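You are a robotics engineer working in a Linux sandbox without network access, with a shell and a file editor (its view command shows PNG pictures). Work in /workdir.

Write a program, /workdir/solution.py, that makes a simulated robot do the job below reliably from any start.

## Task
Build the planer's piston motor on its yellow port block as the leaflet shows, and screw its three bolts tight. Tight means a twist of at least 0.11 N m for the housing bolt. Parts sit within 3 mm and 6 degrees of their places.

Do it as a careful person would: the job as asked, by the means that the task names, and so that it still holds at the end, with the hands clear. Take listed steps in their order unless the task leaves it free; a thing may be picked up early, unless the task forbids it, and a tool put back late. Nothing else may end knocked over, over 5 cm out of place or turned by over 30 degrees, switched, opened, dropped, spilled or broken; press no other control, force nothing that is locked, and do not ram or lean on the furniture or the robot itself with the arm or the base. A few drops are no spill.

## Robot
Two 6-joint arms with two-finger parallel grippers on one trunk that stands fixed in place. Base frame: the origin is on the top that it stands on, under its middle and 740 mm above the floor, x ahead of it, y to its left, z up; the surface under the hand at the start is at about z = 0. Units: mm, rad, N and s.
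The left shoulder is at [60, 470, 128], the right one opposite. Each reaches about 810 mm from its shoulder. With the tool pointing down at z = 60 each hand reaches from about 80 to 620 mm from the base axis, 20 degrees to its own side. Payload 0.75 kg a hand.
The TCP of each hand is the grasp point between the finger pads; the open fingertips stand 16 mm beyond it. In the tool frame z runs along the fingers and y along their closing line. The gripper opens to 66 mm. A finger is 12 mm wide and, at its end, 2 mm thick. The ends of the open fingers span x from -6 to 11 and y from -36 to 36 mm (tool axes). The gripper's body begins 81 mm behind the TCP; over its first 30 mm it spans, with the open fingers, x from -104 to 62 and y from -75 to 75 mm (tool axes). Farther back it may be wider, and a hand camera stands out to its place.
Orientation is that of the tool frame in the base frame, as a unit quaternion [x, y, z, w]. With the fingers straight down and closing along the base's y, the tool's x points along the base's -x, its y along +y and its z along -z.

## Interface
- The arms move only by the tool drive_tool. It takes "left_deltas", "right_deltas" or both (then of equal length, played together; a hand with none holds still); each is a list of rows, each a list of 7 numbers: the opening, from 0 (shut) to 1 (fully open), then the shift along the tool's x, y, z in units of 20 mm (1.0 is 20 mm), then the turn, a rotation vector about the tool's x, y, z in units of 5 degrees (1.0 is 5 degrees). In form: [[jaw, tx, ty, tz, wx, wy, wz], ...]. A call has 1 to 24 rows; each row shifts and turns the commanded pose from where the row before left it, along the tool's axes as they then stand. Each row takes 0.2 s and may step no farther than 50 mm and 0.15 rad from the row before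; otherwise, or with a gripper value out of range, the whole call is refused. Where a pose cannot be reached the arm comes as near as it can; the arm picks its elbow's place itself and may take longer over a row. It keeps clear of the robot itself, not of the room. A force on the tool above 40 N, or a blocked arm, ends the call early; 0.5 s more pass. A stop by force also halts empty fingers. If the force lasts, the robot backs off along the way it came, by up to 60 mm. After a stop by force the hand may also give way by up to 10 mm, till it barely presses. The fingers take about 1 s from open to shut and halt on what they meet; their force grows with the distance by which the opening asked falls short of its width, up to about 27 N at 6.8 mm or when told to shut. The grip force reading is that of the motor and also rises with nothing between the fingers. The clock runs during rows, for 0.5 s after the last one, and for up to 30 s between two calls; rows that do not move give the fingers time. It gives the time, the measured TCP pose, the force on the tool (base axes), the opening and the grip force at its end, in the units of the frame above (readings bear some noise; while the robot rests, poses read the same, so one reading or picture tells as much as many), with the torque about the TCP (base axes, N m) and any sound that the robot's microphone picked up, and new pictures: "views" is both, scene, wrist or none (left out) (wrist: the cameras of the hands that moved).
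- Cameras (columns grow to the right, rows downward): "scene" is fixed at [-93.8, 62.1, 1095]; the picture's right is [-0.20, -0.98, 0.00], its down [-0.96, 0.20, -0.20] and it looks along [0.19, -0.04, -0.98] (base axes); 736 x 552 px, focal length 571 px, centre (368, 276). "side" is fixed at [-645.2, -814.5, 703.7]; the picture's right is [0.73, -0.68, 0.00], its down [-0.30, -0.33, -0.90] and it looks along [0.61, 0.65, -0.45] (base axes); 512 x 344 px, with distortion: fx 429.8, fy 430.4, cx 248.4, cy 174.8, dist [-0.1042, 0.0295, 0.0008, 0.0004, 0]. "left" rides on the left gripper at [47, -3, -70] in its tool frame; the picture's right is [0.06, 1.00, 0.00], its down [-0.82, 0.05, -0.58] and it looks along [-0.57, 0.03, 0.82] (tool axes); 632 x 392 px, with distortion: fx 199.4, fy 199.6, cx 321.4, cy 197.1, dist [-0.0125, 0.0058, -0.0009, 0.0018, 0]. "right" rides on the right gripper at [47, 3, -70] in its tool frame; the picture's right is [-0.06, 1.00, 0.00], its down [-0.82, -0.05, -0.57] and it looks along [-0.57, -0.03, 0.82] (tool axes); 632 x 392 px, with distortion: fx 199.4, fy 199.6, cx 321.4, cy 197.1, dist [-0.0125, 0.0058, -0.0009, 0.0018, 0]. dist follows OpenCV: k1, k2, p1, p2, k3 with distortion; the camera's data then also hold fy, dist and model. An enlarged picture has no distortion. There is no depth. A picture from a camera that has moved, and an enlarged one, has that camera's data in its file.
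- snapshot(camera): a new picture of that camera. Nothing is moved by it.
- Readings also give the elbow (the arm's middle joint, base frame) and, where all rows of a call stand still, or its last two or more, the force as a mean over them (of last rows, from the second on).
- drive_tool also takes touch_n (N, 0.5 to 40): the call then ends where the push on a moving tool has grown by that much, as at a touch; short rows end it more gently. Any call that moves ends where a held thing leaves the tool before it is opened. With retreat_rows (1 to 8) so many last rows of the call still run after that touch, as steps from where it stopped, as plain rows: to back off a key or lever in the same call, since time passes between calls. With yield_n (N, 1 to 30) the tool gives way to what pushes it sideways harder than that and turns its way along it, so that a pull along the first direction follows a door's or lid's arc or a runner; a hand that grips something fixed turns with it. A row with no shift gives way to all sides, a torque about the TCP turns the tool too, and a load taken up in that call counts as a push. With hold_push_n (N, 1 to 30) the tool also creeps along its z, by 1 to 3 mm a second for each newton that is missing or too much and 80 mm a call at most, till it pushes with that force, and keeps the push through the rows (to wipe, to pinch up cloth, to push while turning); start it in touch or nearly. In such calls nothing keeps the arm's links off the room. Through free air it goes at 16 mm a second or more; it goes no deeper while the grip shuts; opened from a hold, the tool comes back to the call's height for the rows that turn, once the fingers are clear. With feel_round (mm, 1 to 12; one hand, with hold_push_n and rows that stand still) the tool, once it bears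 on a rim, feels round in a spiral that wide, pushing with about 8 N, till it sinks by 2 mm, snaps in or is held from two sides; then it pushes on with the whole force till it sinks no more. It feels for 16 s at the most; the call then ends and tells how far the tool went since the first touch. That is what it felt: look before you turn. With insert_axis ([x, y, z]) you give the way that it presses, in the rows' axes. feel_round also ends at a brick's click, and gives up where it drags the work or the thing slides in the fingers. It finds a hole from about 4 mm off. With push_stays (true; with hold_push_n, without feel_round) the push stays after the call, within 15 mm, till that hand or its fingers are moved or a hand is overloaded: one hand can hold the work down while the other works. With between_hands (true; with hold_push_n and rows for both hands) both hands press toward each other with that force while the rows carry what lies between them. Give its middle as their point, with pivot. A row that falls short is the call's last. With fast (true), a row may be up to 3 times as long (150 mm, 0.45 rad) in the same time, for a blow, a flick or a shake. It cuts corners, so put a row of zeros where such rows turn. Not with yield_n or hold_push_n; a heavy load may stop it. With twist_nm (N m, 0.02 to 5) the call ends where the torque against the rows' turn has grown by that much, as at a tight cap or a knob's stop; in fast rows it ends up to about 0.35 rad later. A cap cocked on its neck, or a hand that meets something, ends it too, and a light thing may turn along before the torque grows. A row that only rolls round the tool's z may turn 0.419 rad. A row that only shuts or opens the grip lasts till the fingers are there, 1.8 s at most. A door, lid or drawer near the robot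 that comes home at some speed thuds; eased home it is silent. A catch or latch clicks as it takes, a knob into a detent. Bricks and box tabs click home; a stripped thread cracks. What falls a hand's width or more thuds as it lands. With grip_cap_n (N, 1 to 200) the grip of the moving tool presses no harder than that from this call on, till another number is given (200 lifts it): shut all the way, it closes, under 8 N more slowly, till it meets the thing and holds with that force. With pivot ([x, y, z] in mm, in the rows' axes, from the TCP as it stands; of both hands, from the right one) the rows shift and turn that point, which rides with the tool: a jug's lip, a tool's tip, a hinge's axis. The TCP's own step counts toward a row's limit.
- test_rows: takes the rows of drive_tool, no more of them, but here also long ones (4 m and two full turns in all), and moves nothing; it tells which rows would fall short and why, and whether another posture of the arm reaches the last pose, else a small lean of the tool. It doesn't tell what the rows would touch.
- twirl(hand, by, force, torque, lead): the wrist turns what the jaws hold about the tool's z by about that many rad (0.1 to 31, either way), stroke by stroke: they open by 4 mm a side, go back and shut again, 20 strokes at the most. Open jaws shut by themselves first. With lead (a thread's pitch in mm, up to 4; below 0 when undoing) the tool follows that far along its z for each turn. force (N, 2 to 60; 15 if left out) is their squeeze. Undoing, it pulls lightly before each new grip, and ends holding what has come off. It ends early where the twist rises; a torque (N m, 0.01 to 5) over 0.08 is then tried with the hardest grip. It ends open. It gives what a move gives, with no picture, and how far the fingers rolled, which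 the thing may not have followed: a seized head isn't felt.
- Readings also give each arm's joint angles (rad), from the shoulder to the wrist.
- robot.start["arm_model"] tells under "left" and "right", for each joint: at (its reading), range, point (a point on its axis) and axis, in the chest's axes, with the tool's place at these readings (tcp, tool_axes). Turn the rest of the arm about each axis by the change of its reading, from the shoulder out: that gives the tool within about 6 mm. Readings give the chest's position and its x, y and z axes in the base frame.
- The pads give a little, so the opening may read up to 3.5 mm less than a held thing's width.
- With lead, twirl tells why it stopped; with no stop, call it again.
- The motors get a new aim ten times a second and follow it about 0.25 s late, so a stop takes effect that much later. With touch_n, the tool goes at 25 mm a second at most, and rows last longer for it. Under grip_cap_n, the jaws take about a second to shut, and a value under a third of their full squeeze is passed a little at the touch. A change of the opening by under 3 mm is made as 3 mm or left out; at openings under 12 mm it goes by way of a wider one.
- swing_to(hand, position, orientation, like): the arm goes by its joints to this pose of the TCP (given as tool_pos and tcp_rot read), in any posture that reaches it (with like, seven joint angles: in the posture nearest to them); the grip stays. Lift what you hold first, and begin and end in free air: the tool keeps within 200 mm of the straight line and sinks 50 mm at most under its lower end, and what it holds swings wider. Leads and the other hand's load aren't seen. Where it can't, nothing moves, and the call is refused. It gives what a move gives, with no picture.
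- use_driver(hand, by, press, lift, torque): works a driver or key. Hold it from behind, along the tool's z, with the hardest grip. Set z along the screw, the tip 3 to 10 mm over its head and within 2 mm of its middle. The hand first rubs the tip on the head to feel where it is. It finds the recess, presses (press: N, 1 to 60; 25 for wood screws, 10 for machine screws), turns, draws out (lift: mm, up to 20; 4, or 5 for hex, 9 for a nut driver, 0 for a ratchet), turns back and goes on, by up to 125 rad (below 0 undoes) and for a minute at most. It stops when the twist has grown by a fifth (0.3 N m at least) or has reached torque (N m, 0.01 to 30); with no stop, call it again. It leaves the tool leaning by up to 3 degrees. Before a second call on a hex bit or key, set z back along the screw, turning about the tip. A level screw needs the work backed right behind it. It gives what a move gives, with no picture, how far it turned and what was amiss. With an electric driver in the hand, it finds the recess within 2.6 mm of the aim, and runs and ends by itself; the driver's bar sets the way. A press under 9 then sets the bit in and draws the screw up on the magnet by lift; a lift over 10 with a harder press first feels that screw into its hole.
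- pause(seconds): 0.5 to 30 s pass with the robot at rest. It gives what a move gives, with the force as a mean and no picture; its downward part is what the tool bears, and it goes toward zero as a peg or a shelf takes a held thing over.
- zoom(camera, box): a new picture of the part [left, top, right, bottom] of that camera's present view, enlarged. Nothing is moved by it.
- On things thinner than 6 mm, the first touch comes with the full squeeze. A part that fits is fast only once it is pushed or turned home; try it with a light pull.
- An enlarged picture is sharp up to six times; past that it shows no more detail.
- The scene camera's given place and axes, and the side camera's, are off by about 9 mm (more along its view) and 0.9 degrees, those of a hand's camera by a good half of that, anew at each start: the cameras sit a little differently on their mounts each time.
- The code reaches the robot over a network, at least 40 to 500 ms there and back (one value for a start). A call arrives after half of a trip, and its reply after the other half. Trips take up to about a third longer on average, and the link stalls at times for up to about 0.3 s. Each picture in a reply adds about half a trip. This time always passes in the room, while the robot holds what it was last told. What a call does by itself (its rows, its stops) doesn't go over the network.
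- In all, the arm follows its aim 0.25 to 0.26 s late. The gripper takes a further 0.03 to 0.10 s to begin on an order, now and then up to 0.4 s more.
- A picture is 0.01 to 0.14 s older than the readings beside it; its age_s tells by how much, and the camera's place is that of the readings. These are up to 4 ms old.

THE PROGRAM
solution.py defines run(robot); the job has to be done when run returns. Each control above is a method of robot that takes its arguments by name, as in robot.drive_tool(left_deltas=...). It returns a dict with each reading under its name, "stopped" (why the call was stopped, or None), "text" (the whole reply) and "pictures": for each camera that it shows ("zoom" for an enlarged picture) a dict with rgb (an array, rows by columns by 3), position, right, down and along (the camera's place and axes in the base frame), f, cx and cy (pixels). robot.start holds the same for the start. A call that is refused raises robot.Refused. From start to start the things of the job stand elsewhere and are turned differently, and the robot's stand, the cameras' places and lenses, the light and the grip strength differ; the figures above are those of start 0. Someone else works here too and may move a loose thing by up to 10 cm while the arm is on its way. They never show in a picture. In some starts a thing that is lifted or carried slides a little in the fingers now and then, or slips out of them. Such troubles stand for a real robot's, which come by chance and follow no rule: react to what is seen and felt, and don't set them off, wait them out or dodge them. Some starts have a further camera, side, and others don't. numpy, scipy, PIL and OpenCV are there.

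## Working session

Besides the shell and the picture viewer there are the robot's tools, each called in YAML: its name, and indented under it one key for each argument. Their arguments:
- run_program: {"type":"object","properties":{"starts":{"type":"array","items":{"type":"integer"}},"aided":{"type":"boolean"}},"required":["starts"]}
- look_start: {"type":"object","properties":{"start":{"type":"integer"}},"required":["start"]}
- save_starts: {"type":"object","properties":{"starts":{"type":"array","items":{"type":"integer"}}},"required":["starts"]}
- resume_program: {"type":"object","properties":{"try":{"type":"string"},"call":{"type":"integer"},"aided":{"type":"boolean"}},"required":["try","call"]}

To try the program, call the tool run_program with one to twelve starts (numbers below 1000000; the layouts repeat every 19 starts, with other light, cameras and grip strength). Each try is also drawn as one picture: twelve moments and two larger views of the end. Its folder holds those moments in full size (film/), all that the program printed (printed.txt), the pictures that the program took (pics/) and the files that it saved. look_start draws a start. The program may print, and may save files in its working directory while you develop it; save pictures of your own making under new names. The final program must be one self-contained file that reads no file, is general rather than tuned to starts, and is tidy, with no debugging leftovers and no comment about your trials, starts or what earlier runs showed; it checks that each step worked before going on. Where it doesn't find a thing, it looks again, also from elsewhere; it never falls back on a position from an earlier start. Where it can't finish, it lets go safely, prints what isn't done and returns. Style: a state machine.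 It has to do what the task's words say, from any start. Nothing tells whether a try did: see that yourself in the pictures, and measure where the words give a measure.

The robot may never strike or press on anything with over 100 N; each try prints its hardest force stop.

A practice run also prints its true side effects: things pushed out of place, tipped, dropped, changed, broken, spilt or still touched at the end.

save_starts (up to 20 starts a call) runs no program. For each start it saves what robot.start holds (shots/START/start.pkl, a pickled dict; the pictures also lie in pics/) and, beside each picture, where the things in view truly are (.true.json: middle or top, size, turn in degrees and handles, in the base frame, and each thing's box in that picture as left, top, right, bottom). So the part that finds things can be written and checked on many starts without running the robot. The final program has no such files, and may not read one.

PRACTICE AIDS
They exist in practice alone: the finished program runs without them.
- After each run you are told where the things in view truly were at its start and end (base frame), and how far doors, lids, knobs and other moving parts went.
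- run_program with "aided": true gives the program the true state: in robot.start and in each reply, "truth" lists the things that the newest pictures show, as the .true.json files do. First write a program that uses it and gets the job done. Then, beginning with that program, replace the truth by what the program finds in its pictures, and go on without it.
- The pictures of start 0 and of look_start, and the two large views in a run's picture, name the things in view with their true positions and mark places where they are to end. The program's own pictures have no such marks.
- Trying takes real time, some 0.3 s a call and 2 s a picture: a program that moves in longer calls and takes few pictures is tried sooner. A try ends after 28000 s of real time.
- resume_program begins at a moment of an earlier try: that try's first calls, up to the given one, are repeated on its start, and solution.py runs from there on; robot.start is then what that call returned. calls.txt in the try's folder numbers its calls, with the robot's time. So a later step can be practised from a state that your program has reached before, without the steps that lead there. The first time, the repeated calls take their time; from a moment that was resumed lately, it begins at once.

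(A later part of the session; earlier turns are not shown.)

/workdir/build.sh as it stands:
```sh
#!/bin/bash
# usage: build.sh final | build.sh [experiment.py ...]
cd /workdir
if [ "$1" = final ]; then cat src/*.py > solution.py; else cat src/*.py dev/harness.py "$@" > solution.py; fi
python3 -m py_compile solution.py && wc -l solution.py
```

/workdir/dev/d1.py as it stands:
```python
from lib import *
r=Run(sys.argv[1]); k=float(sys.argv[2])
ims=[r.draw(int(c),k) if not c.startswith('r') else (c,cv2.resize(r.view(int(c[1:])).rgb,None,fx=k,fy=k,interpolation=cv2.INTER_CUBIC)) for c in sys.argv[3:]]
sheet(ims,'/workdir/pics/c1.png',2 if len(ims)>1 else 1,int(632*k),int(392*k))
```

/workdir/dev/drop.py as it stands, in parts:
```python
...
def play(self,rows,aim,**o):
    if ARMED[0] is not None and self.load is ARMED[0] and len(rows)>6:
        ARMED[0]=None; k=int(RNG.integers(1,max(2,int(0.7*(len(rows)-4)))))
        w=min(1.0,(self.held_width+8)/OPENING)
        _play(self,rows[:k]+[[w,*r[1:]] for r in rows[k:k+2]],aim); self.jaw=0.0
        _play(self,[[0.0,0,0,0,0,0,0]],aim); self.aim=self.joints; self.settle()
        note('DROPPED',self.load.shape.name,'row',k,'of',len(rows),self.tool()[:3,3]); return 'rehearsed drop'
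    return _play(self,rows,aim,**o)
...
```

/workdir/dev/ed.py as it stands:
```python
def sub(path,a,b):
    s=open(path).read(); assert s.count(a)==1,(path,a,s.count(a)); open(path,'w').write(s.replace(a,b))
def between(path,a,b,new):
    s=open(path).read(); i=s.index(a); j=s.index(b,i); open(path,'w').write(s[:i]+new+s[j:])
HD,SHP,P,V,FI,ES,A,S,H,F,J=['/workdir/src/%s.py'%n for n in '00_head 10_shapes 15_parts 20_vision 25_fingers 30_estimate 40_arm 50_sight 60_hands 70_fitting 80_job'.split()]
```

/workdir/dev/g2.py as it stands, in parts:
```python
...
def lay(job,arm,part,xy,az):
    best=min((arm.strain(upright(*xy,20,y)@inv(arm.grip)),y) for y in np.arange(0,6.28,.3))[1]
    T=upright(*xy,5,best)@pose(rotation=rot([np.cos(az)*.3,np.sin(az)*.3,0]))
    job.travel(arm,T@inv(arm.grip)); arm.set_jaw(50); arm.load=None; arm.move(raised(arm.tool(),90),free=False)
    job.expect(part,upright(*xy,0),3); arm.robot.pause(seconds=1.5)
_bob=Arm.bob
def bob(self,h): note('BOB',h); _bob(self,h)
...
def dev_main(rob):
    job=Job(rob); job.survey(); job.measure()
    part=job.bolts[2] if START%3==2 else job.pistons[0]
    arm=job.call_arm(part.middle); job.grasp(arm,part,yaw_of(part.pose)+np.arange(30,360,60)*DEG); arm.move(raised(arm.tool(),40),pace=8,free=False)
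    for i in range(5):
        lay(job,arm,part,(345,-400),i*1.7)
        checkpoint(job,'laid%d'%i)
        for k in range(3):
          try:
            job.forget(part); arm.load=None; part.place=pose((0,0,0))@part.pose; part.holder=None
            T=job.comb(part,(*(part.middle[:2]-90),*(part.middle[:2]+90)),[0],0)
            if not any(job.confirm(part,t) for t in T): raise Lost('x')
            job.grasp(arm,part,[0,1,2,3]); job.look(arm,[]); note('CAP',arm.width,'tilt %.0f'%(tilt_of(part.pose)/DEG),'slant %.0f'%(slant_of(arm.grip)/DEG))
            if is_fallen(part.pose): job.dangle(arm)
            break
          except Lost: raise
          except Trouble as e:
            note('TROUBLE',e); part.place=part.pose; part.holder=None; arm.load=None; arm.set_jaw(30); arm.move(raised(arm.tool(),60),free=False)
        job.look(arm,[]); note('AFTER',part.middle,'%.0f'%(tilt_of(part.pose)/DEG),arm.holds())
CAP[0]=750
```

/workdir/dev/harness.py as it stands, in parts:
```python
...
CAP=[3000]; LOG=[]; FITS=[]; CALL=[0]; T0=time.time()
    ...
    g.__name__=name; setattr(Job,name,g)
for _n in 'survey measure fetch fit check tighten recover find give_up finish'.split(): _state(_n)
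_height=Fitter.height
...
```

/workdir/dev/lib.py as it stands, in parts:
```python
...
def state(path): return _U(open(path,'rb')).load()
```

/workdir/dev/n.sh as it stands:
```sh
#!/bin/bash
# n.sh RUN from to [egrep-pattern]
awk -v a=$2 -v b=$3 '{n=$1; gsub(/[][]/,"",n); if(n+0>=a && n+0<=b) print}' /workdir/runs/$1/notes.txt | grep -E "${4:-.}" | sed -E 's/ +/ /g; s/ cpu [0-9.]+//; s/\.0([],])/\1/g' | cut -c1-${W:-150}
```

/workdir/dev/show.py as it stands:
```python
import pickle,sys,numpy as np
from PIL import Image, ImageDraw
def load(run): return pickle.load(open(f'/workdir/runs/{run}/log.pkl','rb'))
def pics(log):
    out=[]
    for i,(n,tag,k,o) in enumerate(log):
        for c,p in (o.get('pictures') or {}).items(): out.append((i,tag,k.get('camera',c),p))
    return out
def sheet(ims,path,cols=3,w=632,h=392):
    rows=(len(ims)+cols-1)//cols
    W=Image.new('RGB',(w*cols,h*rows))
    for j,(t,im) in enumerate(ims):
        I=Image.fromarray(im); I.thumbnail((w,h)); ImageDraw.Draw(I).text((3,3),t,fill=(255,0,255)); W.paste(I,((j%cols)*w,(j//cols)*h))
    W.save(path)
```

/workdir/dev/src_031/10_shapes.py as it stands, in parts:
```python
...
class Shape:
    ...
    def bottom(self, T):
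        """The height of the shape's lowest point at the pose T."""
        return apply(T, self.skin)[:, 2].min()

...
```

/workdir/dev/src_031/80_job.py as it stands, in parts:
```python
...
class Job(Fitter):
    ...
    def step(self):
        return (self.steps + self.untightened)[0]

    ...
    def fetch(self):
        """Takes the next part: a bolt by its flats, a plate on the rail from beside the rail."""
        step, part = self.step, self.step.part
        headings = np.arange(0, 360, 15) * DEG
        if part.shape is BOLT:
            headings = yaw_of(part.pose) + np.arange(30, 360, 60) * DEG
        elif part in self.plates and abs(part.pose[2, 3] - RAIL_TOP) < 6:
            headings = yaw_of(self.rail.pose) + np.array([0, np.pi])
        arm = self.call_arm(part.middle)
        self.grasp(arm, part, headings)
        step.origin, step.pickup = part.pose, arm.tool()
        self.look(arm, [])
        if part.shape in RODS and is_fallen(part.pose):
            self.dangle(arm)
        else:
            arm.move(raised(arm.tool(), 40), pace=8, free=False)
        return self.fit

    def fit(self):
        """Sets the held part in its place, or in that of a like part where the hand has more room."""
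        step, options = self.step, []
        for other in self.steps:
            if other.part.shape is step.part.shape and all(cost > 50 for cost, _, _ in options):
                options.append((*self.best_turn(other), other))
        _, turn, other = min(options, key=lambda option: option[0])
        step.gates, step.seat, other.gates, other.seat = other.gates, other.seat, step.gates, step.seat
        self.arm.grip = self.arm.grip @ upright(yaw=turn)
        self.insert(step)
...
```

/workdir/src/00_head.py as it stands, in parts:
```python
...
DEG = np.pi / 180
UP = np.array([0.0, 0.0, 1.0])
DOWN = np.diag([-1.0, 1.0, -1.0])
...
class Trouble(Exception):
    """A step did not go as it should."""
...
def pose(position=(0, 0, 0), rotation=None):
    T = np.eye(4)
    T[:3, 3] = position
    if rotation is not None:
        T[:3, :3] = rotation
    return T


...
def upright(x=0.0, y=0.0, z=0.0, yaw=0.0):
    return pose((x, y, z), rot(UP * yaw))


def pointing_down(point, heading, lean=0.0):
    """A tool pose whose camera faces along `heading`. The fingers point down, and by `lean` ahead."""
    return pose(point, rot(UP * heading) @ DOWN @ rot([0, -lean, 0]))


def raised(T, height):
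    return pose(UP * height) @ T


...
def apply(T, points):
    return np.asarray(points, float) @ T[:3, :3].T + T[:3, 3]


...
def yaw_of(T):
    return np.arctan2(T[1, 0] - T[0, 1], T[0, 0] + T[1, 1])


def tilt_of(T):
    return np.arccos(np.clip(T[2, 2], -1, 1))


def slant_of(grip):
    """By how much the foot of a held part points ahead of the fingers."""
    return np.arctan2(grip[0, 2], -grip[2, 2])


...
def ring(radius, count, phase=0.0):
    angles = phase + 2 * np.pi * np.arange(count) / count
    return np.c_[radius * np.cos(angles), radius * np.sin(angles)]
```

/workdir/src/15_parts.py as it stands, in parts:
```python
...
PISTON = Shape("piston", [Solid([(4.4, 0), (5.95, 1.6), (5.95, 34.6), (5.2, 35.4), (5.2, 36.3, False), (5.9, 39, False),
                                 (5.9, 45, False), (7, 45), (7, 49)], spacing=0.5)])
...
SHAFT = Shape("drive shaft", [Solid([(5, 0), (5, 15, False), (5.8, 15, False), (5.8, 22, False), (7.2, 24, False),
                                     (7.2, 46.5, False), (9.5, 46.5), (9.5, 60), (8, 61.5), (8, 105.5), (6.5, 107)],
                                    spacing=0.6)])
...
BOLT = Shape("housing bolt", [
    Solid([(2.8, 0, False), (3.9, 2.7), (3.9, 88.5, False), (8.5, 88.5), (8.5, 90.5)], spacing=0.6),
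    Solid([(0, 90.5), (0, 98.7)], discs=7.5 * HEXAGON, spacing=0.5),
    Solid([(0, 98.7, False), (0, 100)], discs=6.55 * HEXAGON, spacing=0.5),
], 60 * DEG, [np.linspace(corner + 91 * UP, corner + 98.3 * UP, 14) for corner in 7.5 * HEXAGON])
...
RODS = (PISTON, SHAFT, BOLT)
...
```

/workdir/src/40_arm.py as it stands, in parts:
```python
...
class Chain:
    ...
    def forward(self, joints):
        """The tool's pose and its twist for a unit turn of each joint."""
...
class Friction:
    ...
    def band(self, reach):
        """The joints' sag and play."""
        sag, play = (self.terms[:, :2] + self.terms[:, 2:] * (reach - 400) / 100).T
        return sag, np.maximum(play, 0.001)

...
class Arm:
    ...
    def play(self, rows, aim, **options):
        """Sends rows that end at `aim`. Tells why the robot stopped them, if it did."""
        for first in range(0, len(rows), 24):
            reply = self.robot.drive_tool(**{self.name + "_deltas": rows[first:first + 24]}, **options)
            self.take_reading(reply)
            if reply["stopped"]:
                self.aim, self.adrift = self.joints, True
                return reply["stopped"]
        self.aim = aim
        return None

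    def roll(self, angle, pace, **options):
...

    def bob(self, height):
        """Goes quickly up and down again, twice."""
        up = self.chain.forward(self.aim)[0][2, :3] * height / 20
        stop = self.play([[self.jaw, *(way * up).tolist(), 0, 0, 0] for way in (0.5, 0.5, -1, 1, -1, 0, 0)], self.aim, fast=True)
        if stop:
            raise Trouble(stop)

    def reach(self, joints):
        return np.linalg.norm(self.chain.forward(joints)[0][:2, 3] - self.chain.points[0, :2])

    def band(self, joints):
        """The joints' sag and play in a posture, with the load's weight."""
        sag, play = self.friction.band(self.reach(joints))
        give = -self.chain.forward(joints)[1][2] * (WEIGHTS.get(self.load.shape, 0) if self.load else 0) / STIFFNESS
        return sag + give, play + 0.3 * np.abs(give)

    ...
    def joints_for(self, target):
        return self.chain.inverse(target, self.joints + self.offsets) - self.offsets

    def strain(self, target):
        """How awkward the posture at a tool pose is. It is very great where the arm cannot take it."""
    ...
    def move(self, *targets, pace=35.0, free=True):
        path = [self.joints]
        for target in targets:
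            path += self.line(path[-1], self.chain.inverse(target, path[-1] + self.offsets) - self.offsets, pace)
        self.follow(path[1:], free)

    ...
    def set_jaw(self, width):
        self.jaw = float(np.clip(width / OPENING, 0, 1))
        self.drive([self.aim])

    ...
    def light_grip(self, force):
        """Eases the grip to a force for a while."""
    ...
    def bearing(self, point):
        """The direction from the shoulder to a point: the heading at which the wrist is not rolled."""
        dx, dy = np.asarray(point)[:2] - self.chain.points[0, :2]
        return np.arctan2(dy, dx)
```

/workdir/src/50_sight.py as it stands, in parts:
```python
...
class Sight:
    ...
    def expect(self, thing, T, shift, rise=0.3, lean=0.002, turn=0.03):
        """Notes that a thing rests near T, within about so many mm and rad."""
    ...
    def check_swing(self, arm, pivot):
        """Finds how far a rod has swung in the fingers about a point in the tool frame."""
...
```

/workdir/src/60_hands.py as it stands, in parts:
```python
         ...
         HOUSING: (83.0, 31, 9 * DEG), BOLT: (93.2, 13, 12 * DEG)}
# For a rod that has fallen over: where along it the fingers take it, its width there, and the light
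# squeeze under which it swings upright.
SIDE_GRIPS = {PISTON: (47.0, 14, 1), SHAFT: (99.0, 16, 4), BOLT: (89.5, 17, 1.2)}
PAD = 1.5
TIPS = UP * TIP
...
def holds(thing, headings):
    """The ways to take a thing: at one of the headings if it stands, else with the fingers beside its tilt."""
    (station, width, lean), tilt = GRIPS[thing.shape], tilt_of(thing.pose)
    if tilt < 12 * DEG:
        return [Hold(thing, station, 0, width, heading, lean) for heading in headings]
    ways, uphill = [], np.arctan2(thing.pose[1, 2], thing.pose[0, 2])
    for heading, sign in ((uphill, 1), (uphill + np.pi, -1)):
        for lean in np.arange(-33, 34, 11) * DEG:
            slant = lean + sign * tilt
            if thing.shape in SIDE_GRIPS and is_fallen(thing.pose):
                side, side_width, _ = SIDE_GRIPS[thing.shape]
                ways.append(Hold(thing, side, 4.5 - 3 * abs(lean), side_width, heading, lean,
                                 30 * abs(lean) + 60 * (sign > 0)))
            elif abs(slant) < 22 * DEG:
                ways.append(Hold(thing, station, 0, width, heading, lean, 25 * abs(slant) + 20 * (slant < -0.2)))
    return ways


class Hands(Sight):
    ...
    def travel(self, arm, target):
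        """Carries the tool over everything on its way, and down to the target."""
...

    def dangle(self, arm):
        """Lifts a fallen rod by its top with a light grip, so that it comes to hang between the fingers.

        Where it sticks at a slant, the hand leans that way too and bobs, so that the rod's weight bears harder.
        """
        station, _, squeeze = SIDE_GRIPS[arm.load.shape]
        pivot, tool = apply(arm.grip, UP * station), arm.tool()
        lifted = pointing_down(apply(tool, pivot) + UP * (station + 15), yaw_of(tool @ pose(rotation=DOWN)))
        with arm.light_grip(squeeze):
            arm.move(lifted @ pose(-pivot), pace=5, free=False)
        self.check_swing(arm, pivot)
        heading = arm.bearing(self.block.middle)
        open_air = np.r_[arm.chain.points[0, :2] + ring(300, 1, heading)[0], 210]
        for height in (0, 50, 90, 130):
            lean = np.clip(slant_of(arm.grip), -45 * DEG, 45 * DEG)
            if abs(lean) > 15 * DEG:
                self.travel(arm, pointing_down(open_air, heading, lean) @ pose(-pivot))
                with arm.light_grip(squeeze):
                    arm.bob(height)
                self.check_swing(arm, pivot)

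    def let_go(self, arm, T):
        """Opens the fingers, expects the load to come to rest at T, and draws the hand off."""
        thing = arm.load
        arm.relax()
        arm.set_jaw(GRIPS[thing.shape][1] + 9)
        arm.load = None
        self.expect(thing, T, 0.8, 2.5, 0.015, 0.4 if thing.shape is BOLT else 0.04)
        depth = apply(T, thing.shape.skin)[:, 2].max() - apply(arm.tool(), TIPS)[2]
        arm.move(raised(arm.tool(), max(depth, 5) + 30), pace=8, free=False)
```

```bash
cd /workdir/dev; python3 - <<'E'
from ed import *
between(H,"# For a rod that has fallen over","PAD = 1.5",'''# For a rod that has fallen over: where along it the fingers take it, its width there, and the light
# squeeze and the height of the bob under which it swings upright.
SIDE_GRIPS = {PISTON: (47.0, 14, 1, 140), SHAFT: (99.0, 16, 4, 0), BOLT: (89.5, 17, 1, 0)}
''')
sub(H,"side, side_width, _ = SIDE_GRIPS[thing.shape]","side, side_width, *_ = SIDE_GRIPS[thing.shape]")
between(H,'    def dangle(self, arm):','    def let_go(self, arm, T):','''    def dangle(self, arm):
        """Lifts a fallen rod by its top with a light grip, so that it swings down between the fingers."""
        station, _, squeeze, _ = SIDE_GRIPS[arm.load.shape]
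        pivot, tool = apply(arm.grip, UP * station), arm.tool()
        lifted = pointing_down(apply(tool, pivot) + UP * (station + 15), yaw_of(tool @ pose(rotation=DOWN)))
        with arm.light_grip(squeeze):
            arm.move(lifted @ pose(-pivot), pace=5, free=False)
        self.check_swing(arm, pivot)

    def straighten(self, arm):
        """Lets a held rod swing further. The hand leans as far as the rod does, and bobs to help its weight."""
        station, _, squeeze, height = SIDE_GRIPS[arm.load.shape]
        pivot, slant, heading = apply(arm.grip, UP * station), slant_of(arm.grip), arm.bearing(self.block.middle)
        lean = np.sign(slant) * min(tilt_of(arm.load.pose), 105 * DEG - abs(slant), 55 * DEG)
        open_air = np.r_[arm.chain.points[0, :2] + ring(310, 1, heading)[0], 210]
        self.travel(arm, pointing_down(open_air, heading, lean) @ pose(-pivot))
        with arm.light_grip(squeeze):
            arm.bob(height)
        self.check_swing(arm, pivot)

''')
sub(J,'''            self.dangle(arm)
        else:
            arm.move(raised(arm.tool(), 40), pace=8, free=False)
        return self.fit
''','''            self.dangle(arm)
            return self.hang
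        arm.move(raised(arm.tool(), 40), pace=8, free=False)
        return self.fit

    def hang(self):
        """Brings a rod that was taken from the side in line with the fingers."""
        for _ in range(4):
            if abs(slant_of(self.arm.grip)) > 12 * DEG:
                self.straighten(self.arm)
        if abs(slant_of(self.arm.grip)) > 60 * DEG:
            raise Trouble("the %s does not swing upright" % self.step.part.shape.name)
        return self.fit
''')
sub(J,'''pace=8, free=False)
            return self.fit
        if arm.load:''','''pace=8, free=False)
            return self.hang if part.shape in RODS and abs(slant_of(arm.grip)) > 25 * DEG else self.fit
        if arm.load:''')
sub('harness.py',"'survey measure fetch fit check","'survey measure fetch hang fit check")
between('g2.py',"    best=min(","    job.expect(part,upright(*xy,0),3)","""    tool=pointing_down((*xy,100),arm.bearing(xy)+az%2.5-1.2,0.3); tool=raised(tool,max(5-part.shape.bottom(tool@arm.grip),25-100))
    job.travel(arm,tool); arm.set_jaw(50); arm.load=None; arm.move(raised(arm.tool(),90),free=False)
""")
sub('g2.py',"job.dangle(arm)\n","job.dangle(arm); job.hang()\n")
sub('g2.py',"(345,-400)","(320,-410)")
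sub('g2.py',"CAP[0]=750","CAP[0]=700")
E
cd ..; ./build.sh dev/g2.py
```

```text
2066 solution.py
```

run_program:
  starts: [0,1,3]
  aided: true

```text
start 0: the program ran to its end; ended at 568 s after 277 calls; force stops 1, the hardest at 57 N; side effects: none; picture: runs/035_start0/film.png
truly, at the start (base frame, mm): valve plate middle [75.0, 145.0, 16.0], turned -70.0 degrees; cylinder barrel middle [175.0, 179.0, 24.0], turned -86.0 degrees; ball guide middle [295.0, 129.0, 7.0], turned -108.0 degrees; piston retainer middle [75.0, 235.0, 15.0], turned -90.0 degrees; motor piston middle [59.0, -169.0, 29.0], turned -90.0 degrees; motor piston middle [59.0, -215.0, 29.0], turned -90.0 degrees; motor piston middle [59.0, -261.0, 29.0], turned -90.0 degrees; motor piston middle [105.0, -169.0, 29.0], turned -90.0 degrees; motor piston middle [105.0, -215.0, 29.0], turned -90.0 degrees; motor piston middle [105.0, -261.0, 29.0], turned -90.0 degrees; motor piston middle [151.0, -169.0, 29.0], turned -90.0 degrees; motor piston middle [151.0, -215.0, 29.0], turned -90.0 degrees; motor piston middle [151.0, -261.0, 29.0], turned -90.0 degrees; drive shaft middle [250.0, -166.0, 58.0], turned -90.0 degrees; thrust plate middle [75.0, 325.0, 16.0], turned -90.0 degrees; motor housing middle [210.0, 320.0, 49.0], turned -80.0 degrees
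truly, at the end (base frame, mm): valve plate middle [75.0, 145.0, 16.0], turned -70.0 degrees; cylinder barrel middle [175.0, 179.0, 24.0], turned -86.0 degrees; ball guide middle [295.0, 129.0, 7.0], turned -108.0 degrees; piston retainer middle [75.0, 235.0, 15.0], turned -90.0 degrees; motor piston middle [59.0, -169.0, 29.0], turned -90.0 degrees; motor piston middle [59.0, -215.0, 29.0], turned -90.0 degrees; motor piston middle [327.0, -348.0, 7.0], turned 105.0 degrees; motor piston middle [105.0, -169.0, 29.0], turned -90.0 degrees; motor piston middle [105.0, -215.0, 29.0], turned -90.0 degrees; motor piston middle [105.0, -261.0, 29.0], turned -90.0 degrees; motor piston middle [151.0, -169.0, 29.0], turned -90.0 degrees; motor piston middle [151.0, -215.0, 29.0], turned -90.0 degrees; motor piston middle [151.0, -261.0, 29.0], turned -90.0 degrees; drive shaft middle [250.0, -166.0, 58.0], turned -90.0 degrees; thrust plate middle [75.0, 325.0, 16.0], turned -90.0 degrees; motor housing middle [210.0, 320.0, 49.0], turned -80.0 degrees
Traceback (most recent call last):
  File "solution.py", line 936, in move
    self.follow(path[1:], free)
    ~~~~~~~~~~~^^^^^^^^^^^^^^^^
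  File "solution.py", line 1980, in follow
    q0=self.joints; _follow(self,path,free); J=self.chain.forward(self.joints)[1]; e=self.joints-path[-1]
                    ~~~~~~~^^^^^^^^^^^^^^^^
  File "solution.py", line 898, in follow
    self.drive(aims + [aims[-1]] * 2 + [aims[-1] - heading * play])
    ~~~~~~~~~~^^^^^^^^^^^^^^^^^^^^^^^^^^^^^^^^^^^^^^^^^^^^^^^^^^^^^
  File "solution.py", line 852, in drive
    raise Trouble(stop)
<run_path>.Trouble: stopped in row 3 (right hand): the force on the tool passed its limit at 57 N (the readings are from after the stop); the commanded pose is now the measured one
calls 277 wall 532 cpu 129

start 1: the program ran to its end; ended at 268 s after 135 calls; force stops 1, the hardest at 82 N; side effects: none; picture: runs/035_start1/film.png
truly, at the start (base frame, mm): valve plate middle [75.0, 145.0, 16.0], turned -70.0 degrees; cylinder barrel middle [180.0, 167.0, 24.0], turned -102.0 degrees; ball guide middle [262.0, 170.0, 7.0], turned -65.0 degrees; piston retainer middle [75.0, 235.0, 15.0], turned -90.0 degrees; motor piston middle [59.0, -169.0, 29.0], turned -90.0 degrees; motor piston middle [59.0, -215.0, 29.0], turned -90.0 degrees; motor piston middle [59.0, -261.0, 29.0], turned -90.0 degrees; motor piston middle [105.0, -169.0, 29.0], turned -90.0 degrees; motor piston middle [105.0, -215.0, 29.0], turned -90.0 degrees; motor piston middle [105.0, -261.0, 29.0], turned -90.0 degrees; motor piston middle [151.0, -169.0, 29.0], turned -90.0 degrees; motor piston middle [151.0, -215.0, 29.0], turned -90.0 degrees; motor piston middle [151.0, -261.0, 29.0], turned -90.0 degrees; drive shaft middle [250.0, -166.0, 58.0], turned -90.0 degrees; thrust plate middle [75.0, 325.0, 16.0], turned -90.0 degrees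; motor housing middle [226.0, 285.0, 49.0], turned -89.0 degrees
truly, at the end (base frame, mm): valve plate middle [75.0, 145.0, 16.0], turned -70.0 degrees; cylinder barrel middle [180.0, 167.0, 24.0], turned -102.0 degrees; ball guide middle [262.0, 170.0, 7.0], turned -65.0 degrees; piston retainer middle [75.0, 235.0, 15.0], turned -90.0 degrees; motor piston middle [59.0, -169.0, 29.0], turned -90.0 degrees; motor piston middle [59.0, -215.0, 29.0], turned -90.0 degrees; motor piston middle [327.0, -379.0, 7.0], turned 135.0 degrees; motor piston middle [105.0, -169.0, 29.0], turned -90.0 degrees; motor piston middle [105.0, -215.0, 29.0], turned -90.0 degrees; motor piston middle [105.0, -261.0, 29.0], turned -90.0 degrees; motor piston middle [151.0, -169.0, 29.0], turned -90.0 degrees; motor piston middle [151.0, -215.0, 29.0], turned -90.0 degrees; motor piston middle [151.0, -261.0, 29.0], turned -90.0 degrees; drive shaft middle [250.0, -166.0, 58.0], turned -90.0 degrees; thrust plate middle [75.0, 325.0, 16.0], turned -90.0 degrees; motor housing middle [226.0, 285.0, 49.0], turned -89.0 degrees
Traceback (most recent call last):
  File "solution.py", line 936, in move
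    self.follow(path[1:], free)
    ~~~~~~~~~~~^^^^^^^^^^^^^^^^
  File "solution.py", line 1980, in follow
    q0=self.joints; _follow(self,path,free); J=self.chain.forward(self.joints)[1]; e=self.joints-path[-1]
                    ~~~~~~~^^^^^^^^^^^^^^^^
  File "solution.py", line 898, in follow
    self.drive(aims + [aims[-1]] * 2 + [aims[-1] - heading * play])
    ~~~~~~~~~~^^^^^^^^^^^^^^^^^^^^^^^^^^^^^^^^^^^^^^^^^^^^^^^^^^^^^
  File "solution.py", line 852, in drive
    raise Trouble(stop)
<run_path>.Trouble: stopped in row 3 (right hand): the force on the tool passed its limit at 82 N (the readings are from after the stop); the commanded pose is now the measured one
calls 135 wall 319 cpu 99

start 3: the program ran to its end; ended at 746 s after 346 calls; force stops 0; side effects: motor piston is still touched; picture: runs/035_start3/film.png
truly, at the start (base frame, mm): valve plate middle [75.0, 145.0, 16.0], turned -70.0 degrees; cylinder barrel middle [174.0, 146.0, 24.0], turned -76.0 degrees; ball guide middle [307.0, 158.0, 7.0], turned -117.0 degrees; piston retainer middle [75.0, 235.0, 15.0], turned -90.0 degrees; motor piston middle [59.0, -169.0, 29.0], turned -90.0 degrees; motor piston middle [59.0, -215.0, 29.0], turned -90.0 degrees; motor piston middle [59.0, -261.0, 29.0], turned -90.0 degrees; motor piston middle [105.0, -169.0, 29.0], turned -90.0 degrees; motor piston middle [105.0, -215.0, 29.0], turned -90.0 degrees; motor piston middle [105.0, -261.0, 29.0], turned -90.0 degrees; motor piston middle [151.0, -169.0, 29.0], turned -90.0 degrees; motor piston middle [151.0, -215.0, 29.0], turned -90.0 degrees; motor piston middle [151.0, -261.0, 29.0], turned -90.0 degrees; drive shaft middle [250.0, -166.0, 58.0], turned -90.0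 degrees; thrust plate middle [75.0, 325.0, 16.0], turned -90.0 degrees; motor housing middle [290.0, 276.0, 49.0], turned -80.0 degrees
truly, at the end (base frame, mm): valve plate middle [75.0, 145.0, 16.0], turned -70.0 degrees; cylinder barrel middle [174.0, 146.0, 24.0], turned -76.0 degrees; ball guide middle [307.0, 158.0, 7.0], turned -117.0 degrees; piston retainer middle [75.0, 235.0, 15.0], turned -90.0 degrees; motor piston middle [59.0, -169.0, 29.0], turned -90.0 degrees; motor piston middle [59.0, -215.0, 29.0], turned -90.0 degrees; motor piston middle [148.0, -180.0, 294.0], turned -96.0 degrees; motor piston middle [105.0, -169.0, 29.0], turned -90.0 degrees; motor piston middle [105.0, -215.0, 29.0], turned -90.0 degrees; motor piston middle [105.0, -261.0, 29.0], turned -90.0 degrees; motor piston middle [151.0, -169.0, 29.0], turned -90.0 degrees; motor piston middle [151.0, -215.0, 29.0], turned -90.0 degrees; motor piston middle [151.0, -261.0, 29.0], turned -90.0 degrees; drive shaft middle [250.0, -166.0, 58.0], turned -90.0 degrees; thrust plate middle [75.0, 325.0, 16.0], turned -90.0 degrees; motor housing middle [290.0, 276.0, 49.0], turned -80.0 degrees
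calls 346 wall 627 cpu 135
```

```bash
cd /workdir; for s in 0 1 3; do echo == $s; W=120 dev/n.sh 035_start$s 70 9999 'CAP|SWUNG|HOLD|CONFIRM.*False|STOPPED|TROUBLE|truth motor piston.*, [0-9]+\], -?[0-9]+, [0-9][0-9]\]' | awk '/truth/{t=$0; next} {if(t && /SWUNG|CONFIRM/) print t; t=""; print}' | sed 's/piston //; s/motor //'; done
```

```text
== 0
[89] HOLD cost 9 crowd 0 head 295 lean -11 [ 307.34 -380. 20.11] tests 1
[101] TROUBLE the is not where it should be
[116] HOLD cost 3 crowd 0 head 293 lean 0 [ 341.15 -457.43 19.65] tests 1
[135] CAP 12.4 tilt 89 slant 89
[139] SWUNG tilt 88 slant 88 [ 350.24 -475.57 66.43] w 12.4 pivot [-0.62 -0.24 47.46]
[145] SWUNG tilt 43 slant 26 [ 167.08 -166.14 186.19] w 12.4 pivot [-0.16 0.05 47.14]
[150] SWUNG tilt 70 slant 27 [ 162.26 -153.88 205.38] w 12.4 pivot [ 0.06 0.02 47.58]
[155] SWUNG tilt 72 slant 16 [ 170.44 -145.79 214.47] w 12.4 pivot [-0.36 -0.01 46.56]
[160] SWUNG tilt 65 slant 10 [ 166.12 -158. 202.04] w 12.4 pivot [ 0.15 -0.08 47.43]
[178] HOLD cost 1 crowd 0 head 41 lean 0 [ 298.54 -430.47 20.06] tests 1
[196] CAP 12.4 tilt 88 slant 88
[200] SWUNG tilt 89 slant 89 [ 314.32 -416.75 65.71] w 12.4 pivot [ 0.61 -0.35 46.51]
[205] SWUNG tilt 92 slant 77 [ 168.43 -161.81 214.3 ] w 12.4 pivot [-0. -0.13 47.04]
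[210] SWUNG tilt 35 slant 7 [ 158.59 -156.81 190.53] w 12.4 pivot [-0.07 0.15 47.97]
[228] HOLD cost 0 crowd 0 head 357 lean 0 [ 290.74 -407.5 19.68] tests 1
[248] CAP 12.4 tilt 89 slant 89
[252] SWUNG tilt 89 slant 89 [ 311.52 -406.71 65.65] w 12.4 pivot [-0.86 0.59 47.68]
[257] SWUNG tilt 63 slant 47 [ 169.32 -160.19 198.16] w 12.4 pivot [ 0.22 -0.11 46.16]
[262] SWUNG tilt 6 slant -50 [ 164.25 -175.08 193.55] w 12.4 pivot [ 0.04 0.04 47.51]
[267] SWUNG tilt 53 slant -46 [ 154.53 -188.33 183.69] w 12.4 pivot [ 1.29 -0.79 49.03]
[272] SWUNG tilt 86 slant -46 [ 152.22 -195.79 201.77] w 12.4 pivot [ 0.16 -0.11 47.04]
[277] drive_tool STOPPED stopped in row 3 (right hand): the force on the tool passed its limit at 57 N (the readings are
== 1
[87] HOLD cost 8 crowd 0 head 304 lean -11 [ 299.07 -379.09 20.17] tests 1
[105] CAP 12.2 tilt 91 slant 102
[109] SWUNG tilt 54 slant 54 [ 307.87 -391.14 52.98] w 12.2 pivot [-0.71 0.04 48.46]
[115] SWUNG tilt 3 slant -48 [ 154.58 -172.7 190.77] w 12.2 pivot [-0.63 -0.19 48.57]
[120] SWUNG tilt 48 slant -45 [ 152.15 -189.75 192.02] w 12.2 pivot [ 0.54 -0.14 47.33]
[125] SWUNG tilt 75 slant -34 [ 147.78 -194.87 201.1 ] w 12.2 pivot [ 0.11 0.43 47.08]
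[130] SWUNG tilt 74 slant -32 [ 147.88 -192.84 196.57] w 12.2 pivot [ 0.17 0.11 47.1 ]
[135] drive_tool STOPPED stopped in row 3 (right hand): the force on the tool passed its limit at 82 N (the readings are
== 3
[92] HOLD cost 9 crowd 0 head 300 lean -11 [ 299.27 -381.3 19.95] tests 1
[112] CAP 12.3 tilt 90 slant 101
[116] SWUNG tilt 67 slant 67 [ 306.19 -395.66 58.43] w 12.5 pivot [-0.26 0.12 47.36]
[122] SWUNG tilt 4 slant -41 [ 155.5 -177.63 185.48] w 12.5 pivot [ 0.44 -0.09 49.58]
[127] SWUNG tilt 14 slant -10 [ 151.65 -177.99 189.36] w 12.5 pivot [ 1.27 -0.35 48.42]
[145] HOLD cost 0 crowd 0 head 0 lean 0 [ 329.56 -406.15 56.37] tests 1
[156] CAP 12.5 tilt 1 slant -1
[174] HOLD cost 0 crowd 0 head 357 lean 0 [ 279.84 -408.51 19.74] tests 1
[186] TROUBLE the is not where it should be
[201] HOLD cost 0 crowd 0 head 359 lean 0 [ 341.6 -413.26 19.94] tests 1
[220] CAP 12.5 tilt 89 slant 88
[224] SWUNG tilt 87 slant 88 [ 362.75 -412.65 64.9 ] w 12.5 pivot [-1.12 -0.62 47.7 ]
[229] SWUNG tilt 17 slant 0 [ 157.54 -168.34 187.91] w 12.5 pivot [ 0.26 0.1 48.1 ]
[248] HOLD cost 8 crowd 0 head 310 lean -11 [ 300.78 -383.22 19.87] tests 1
[269] CAP 12.5 tilt 90 slant 101
[273] SWUNG tilt 98 slant 98 [ 313.76 -397.45 67.89] w 12.5 pivot [-1.87 -0.46 47.82]
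[279] SWUNG tilt 9 slant 2 [ 157.67 -174.24 185.11] w 12.5 pivot [ 0.38 0. 47.31]
[297] HOLD cost 1 crowd 0 head 48 lean 0 [ 298.03 -434.71 20.05] tests 1
[321] CAP 12.5 tilt 89 slant 89
[325] SWUNG tilt 89 slant 89 [ 310.63 -419.66 65.41] w 12.5 pivot [-0.18 0.05 47.01]
[330] SWUNG tilt 3 slant -12 [ 160.66 -170. 186.24] w 12.5 pivot [ 0.62 0.13 48.67]
[335] SWUNG tilt 17 slant -13 [ 151.15 -177.24 180.56] w 12.5 pivot [ 0.8 0.39 48.12]
[340] SWUNG tilt 29 slant -13 [ 145.36 -185.15 292.84] w 12.5 pivot [-0.2 -0.09 46.68]
[345] SWUNG tilt 28 slant -12 [ 145.05 -184.08 293.13] w 12.5 pivot [ 0.02 -0.02 47.06]
```

```bash
cd /workdir/dev; python3 - <<'E'
from ed import *
sub(A,'''        self.aim = aim
        return None
''','''        self.aim, sag = aim, self.band(self.joints)[0]
        if np.linalg.norm(self.tool(aim + sag)[:3, 3] - self.tool()[:3, 3]) > 28:
            self.aim, self.adrift = self.joints - sag, True
            return "the arm fell short"
        return None
''')
between(A,"    def bob(self, height):","    def reach(self",'''    def bob(self, height):
        """Goes quickly up and down again, twice."""
        up = self.chain.forward(self.aim)[0][2, :3] * height / 20
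        rows = [[self.jaw, *(share * up).tolist(), 0, 0, 0] for share in (0.5, 0.5, -1, 1, -1, 0, 0)]
        stop = self.play(rows, self.aim, fast=True)
        self.adrift = True
        if stop:
            raise Trouble(stop)

''')
between(H,'    def straighten(self, arm):','    def let_go(self, arm, T):','''    def straighten(self, arm, lean):
        """Lets a held rod swing further. The hand leans the way the rod does, and bobs to help its weight."""
        station, _, squeeze, height = SIDE_GRIPS[arm.load.shape]
        pivot, heading = apply(arm.grip, UP * station), arm.bearing(self.block.middle)
        wrist = np.r_[arm.chain.points[0, :2] + ring(260, 1, heading)[0], 420]
        self.travel(arm, pointing_down(wrist, heading, np.clip(slant_of(arm.grip), -lean, lean)) @ pose((0, 0, 220)))
        with arm.light_grip(squeeze):
            arm.bob(height)
        self.check_swing(arm, pivot)

''')
sub(H,"SHAFT: (99.0, 16, 4, 0), BOLT: (89.5, 17, 1, 0)","SHAFT: (99.0, 16, 4, 40), BOLT: (89.5, 17, 1, 80)")
sub(J,'''        for _ in range(4):
            if abs(slant_of(self.arm.grip)) > 12 * DEG:
                self.straighten(self.arm)
''','''        for lean in (10, 15, 25, 35, 45):
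            if abs(slant_of(self.arm.grip)) > 15 * DEG:
                self.straighten(self.arm, lean * DEG)
''')
E
python3 - <<'E'
from lib import *
job=state(sorted(glob.glob('/workdir/runs/035_start3/state_*'))[0])
for arm in job.arms:
    heading=arm.bearing(job.block.middle); wrist=np.r_[arm.chain.points[0,:2]+ring(260,1,heading)[0],420]
    for lean in (-45,-25,0,25,45):
        T=pointing_down(wrist,heading,lean*DEG)@pose((0,0,220))
        print(arm.name,lean,T[:3,3],arm.joints_for(T),arm.joints_for(raised(T,140)),round(arm.strain(raised(T,140))))
E
cat > p2.py <<'E'
SALT=3; NOTIGHT=True; CAP[0]=2100
PLAN=[dict(piston=0.6,shaft=1,bolt=1,stop='none'),dict(piston=0.25,shaft=1,bolt=1,valve=1,plate=1,guide=1,retainer=1,stop='none')]
E
sed -n 1,12p drop.py | head -5; W=140 ./n.sh 031_start0 515 560 'COMB|CONFIRM|DROPPED|truth motor piston.*, [4-9][0-9]\]$'; ls ../runs/031_start0/state_05*
```

```text
left -45 [ 91.62 370.53 264.44] [ 1.23 -0.37  2.03  0.06  2.29  0.03] [ 1.23 -0.3   1.49  0.06  2.76  0.03] 733
left -25 [110.5  310.86 220.61] [ 1.23 -0.35  2.02  0.06  1.92  0.03] [ 1.23 -0.29  1.49  0.06  2.39  0.03] 242
left 0 [138.56 222.22 200.  ] [ 1.23 -0.32  2.    0.06  1.48  0.03] [ 1.23 -0.26  1.47  0.06  1.95  0.03] 2
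left 25 [166.62 133.58 220.61] [ 1.23 -0.3   1.97  0.06  1.04  0.03] [ 1.23 -0.23  1.44  0.06  1.51  0.03] 0
left 45 [185.5   73.91 264.44] [ 1.23 -0.28  1.94  0.06  0.71  0.03] [ 1.23 -0.21  1.4   0.06  1.18  0.03] 0
right -45 [  91.48 -370.29  264.44] [ 1.25 -0.36  2.03  0.02  2.28  0.03] [ 1.25 -0.29  1.49  0.02  2.75  0.03] 724
right -25 [ 110.29 -310.59  220.61] [ 1.25 -0.34  2.02  0.02  1.92  0.03] [ 1.25 -0.28  1.49  0.02  2.38  0.03] 236
right 0 [ 138.22 -221.91  200.  ] [ 1.25 -0.31  2.01  0.02  1.47  0.03] [ 1.25 -0.25  1.48  0.02  1.94  0.03] 2
right 25 [ 166.16 -133.24  220.61] [ 1.25 -0.28  1.97  0.02  1.04  0.03] [ 1.25 -0.22  1.44  0.02  1.51  0.03] 0
right 45 [184.97 -73.54 264.44] [ 1.25 -0.26  1.94  0.02  0.7   0.03] [ 1.25 -0.2   1.4   0.02  1.17  0.03] 0
# ---- rehearsal: open the fingers in the carry, to practise the recovery
RNG=np.random.default_rng(START*7+SALT); DONE=set(); ARMED=[None]; SINCE=[None]
def wants(job,part):
    kind=PLAN[START%len(PLAN)]; n=part.shape.name.split()[-1]
    return id(part) not in DONE and RNG.random()<kind.get(n,0)
[522] CONFIRM piston False [ 157.54 -260.41 28.32] 0 -> [ 157.54 -260.41 28.32] 0
[526] COMB [ 81. -228. 281. -28.] 0 [[224, -188, 7]]
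[539] CONFIRM piston False [ 224.19 -188.5 6.63] 84 -> [ 226.5 -188.79 5.5 ] 87
[544] COMB [ 81. -228. 281. -28.] -1.3 [[226, -188, 7]]
[557] CONFIRM piston False [ 225.8 -188.01 6.9 ] 91 -> [ 225.44 -186.79 7.19] 90
../runs/031_start0/state_0501_fetch14.pkl
../runs/031_start0/state_0504_trouble14.pkl
```

```bash
cd /workdir/dev; python3 - <<'E'
from ed import *
between(H,"        pivot, heading = apply(arm.grip, UP * station), arm.bearing(self.block.middle)","        with arm.light_grip(squeeze):\n            arm.bob",'''        pivot, bearing = apply(arm.grip, UP * station), arm.bearing(self.block.middle)
        wrist, lean = (*arm.chain.points[0, :2] + ring(290, 1, bearing)[0], 420), np.clip(slant_of(arm.grip), -lean, lean)
        self.travel(arm, pointing_down(wrist, bearing + np.pi / 2, lean) @ pose(220 * UP))
''')
E
python3 - <<'E'
from lib import *
job=state(sorted(glob.glob('/workdir/runs/035_start3/state_*'))[0])
for arm in job.arms:
    heading=arm.bearing(job.block.middle); wrist=np.r_[arm.chain.points[0,:2]+ring(290,1,heading)[0],420]
    for lean in (-45,0,45):
        T=pointing_down(wrist,heading+np.pi/2,lean*DEG)@pose((0,0,220))
        print(arm.name,lean,T[:3,3],arm.joints_for(T),arm.joints_for(raised(T,140)),round(arm.strain(raised(T,140))))
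E
W=140 ./n.sh 031_start0 500 560 'truth motor piston.*, [4-9][0-9]\]$'; python3 d1.py 031_start0 1.2 r526 r530 r544 r548
```

```text
left -45 [ -0.7  146.68 264.44] [ 1.28 -0.22  1.89  0.85  1.48  1.57] [ 1.28 -0.16  1.35  0.87  1.82  1.91] 9
left 0 [147.61 193.62 200.  ] [ 1.23 -0.22  1.91  0.06  1.47  1.6 ] [ 1.23 -0.17  1.38  0.06  1.94  1.6 ] 7
left 45 [295.92 240.56 264.44] [ 1.18 -0.22  1.89 -0.73  1.48  1.63] [ 1.18 -0.16  1.35 -0.75  1.82  1.29] 4
right -45 [ 295.61 -240.04  264.44] [ 1.2  -0.21  1.9  -0.77  1.47 -1.51] [ 1.2  -0.14  1.35 -0.79  1.81 -1.85] 8
right 0 [ 147.24 -193.3   200.  ] [ 1.25 -0.21  1.91  0.02  1.46 -1.55] [ 1.25 -0.15  1.38  0.02  1.94 -1.55] 6
right 45 [  -1.14 -146.56  264.44] [ 1.3  -0.21  1.89  0.81  1.47 -1.58] [ 1.3  -0.14  1.35  0.83  1.81 -1.24] 4
[502] truth motor piston [[196, -173, 7], -90, 89]
```

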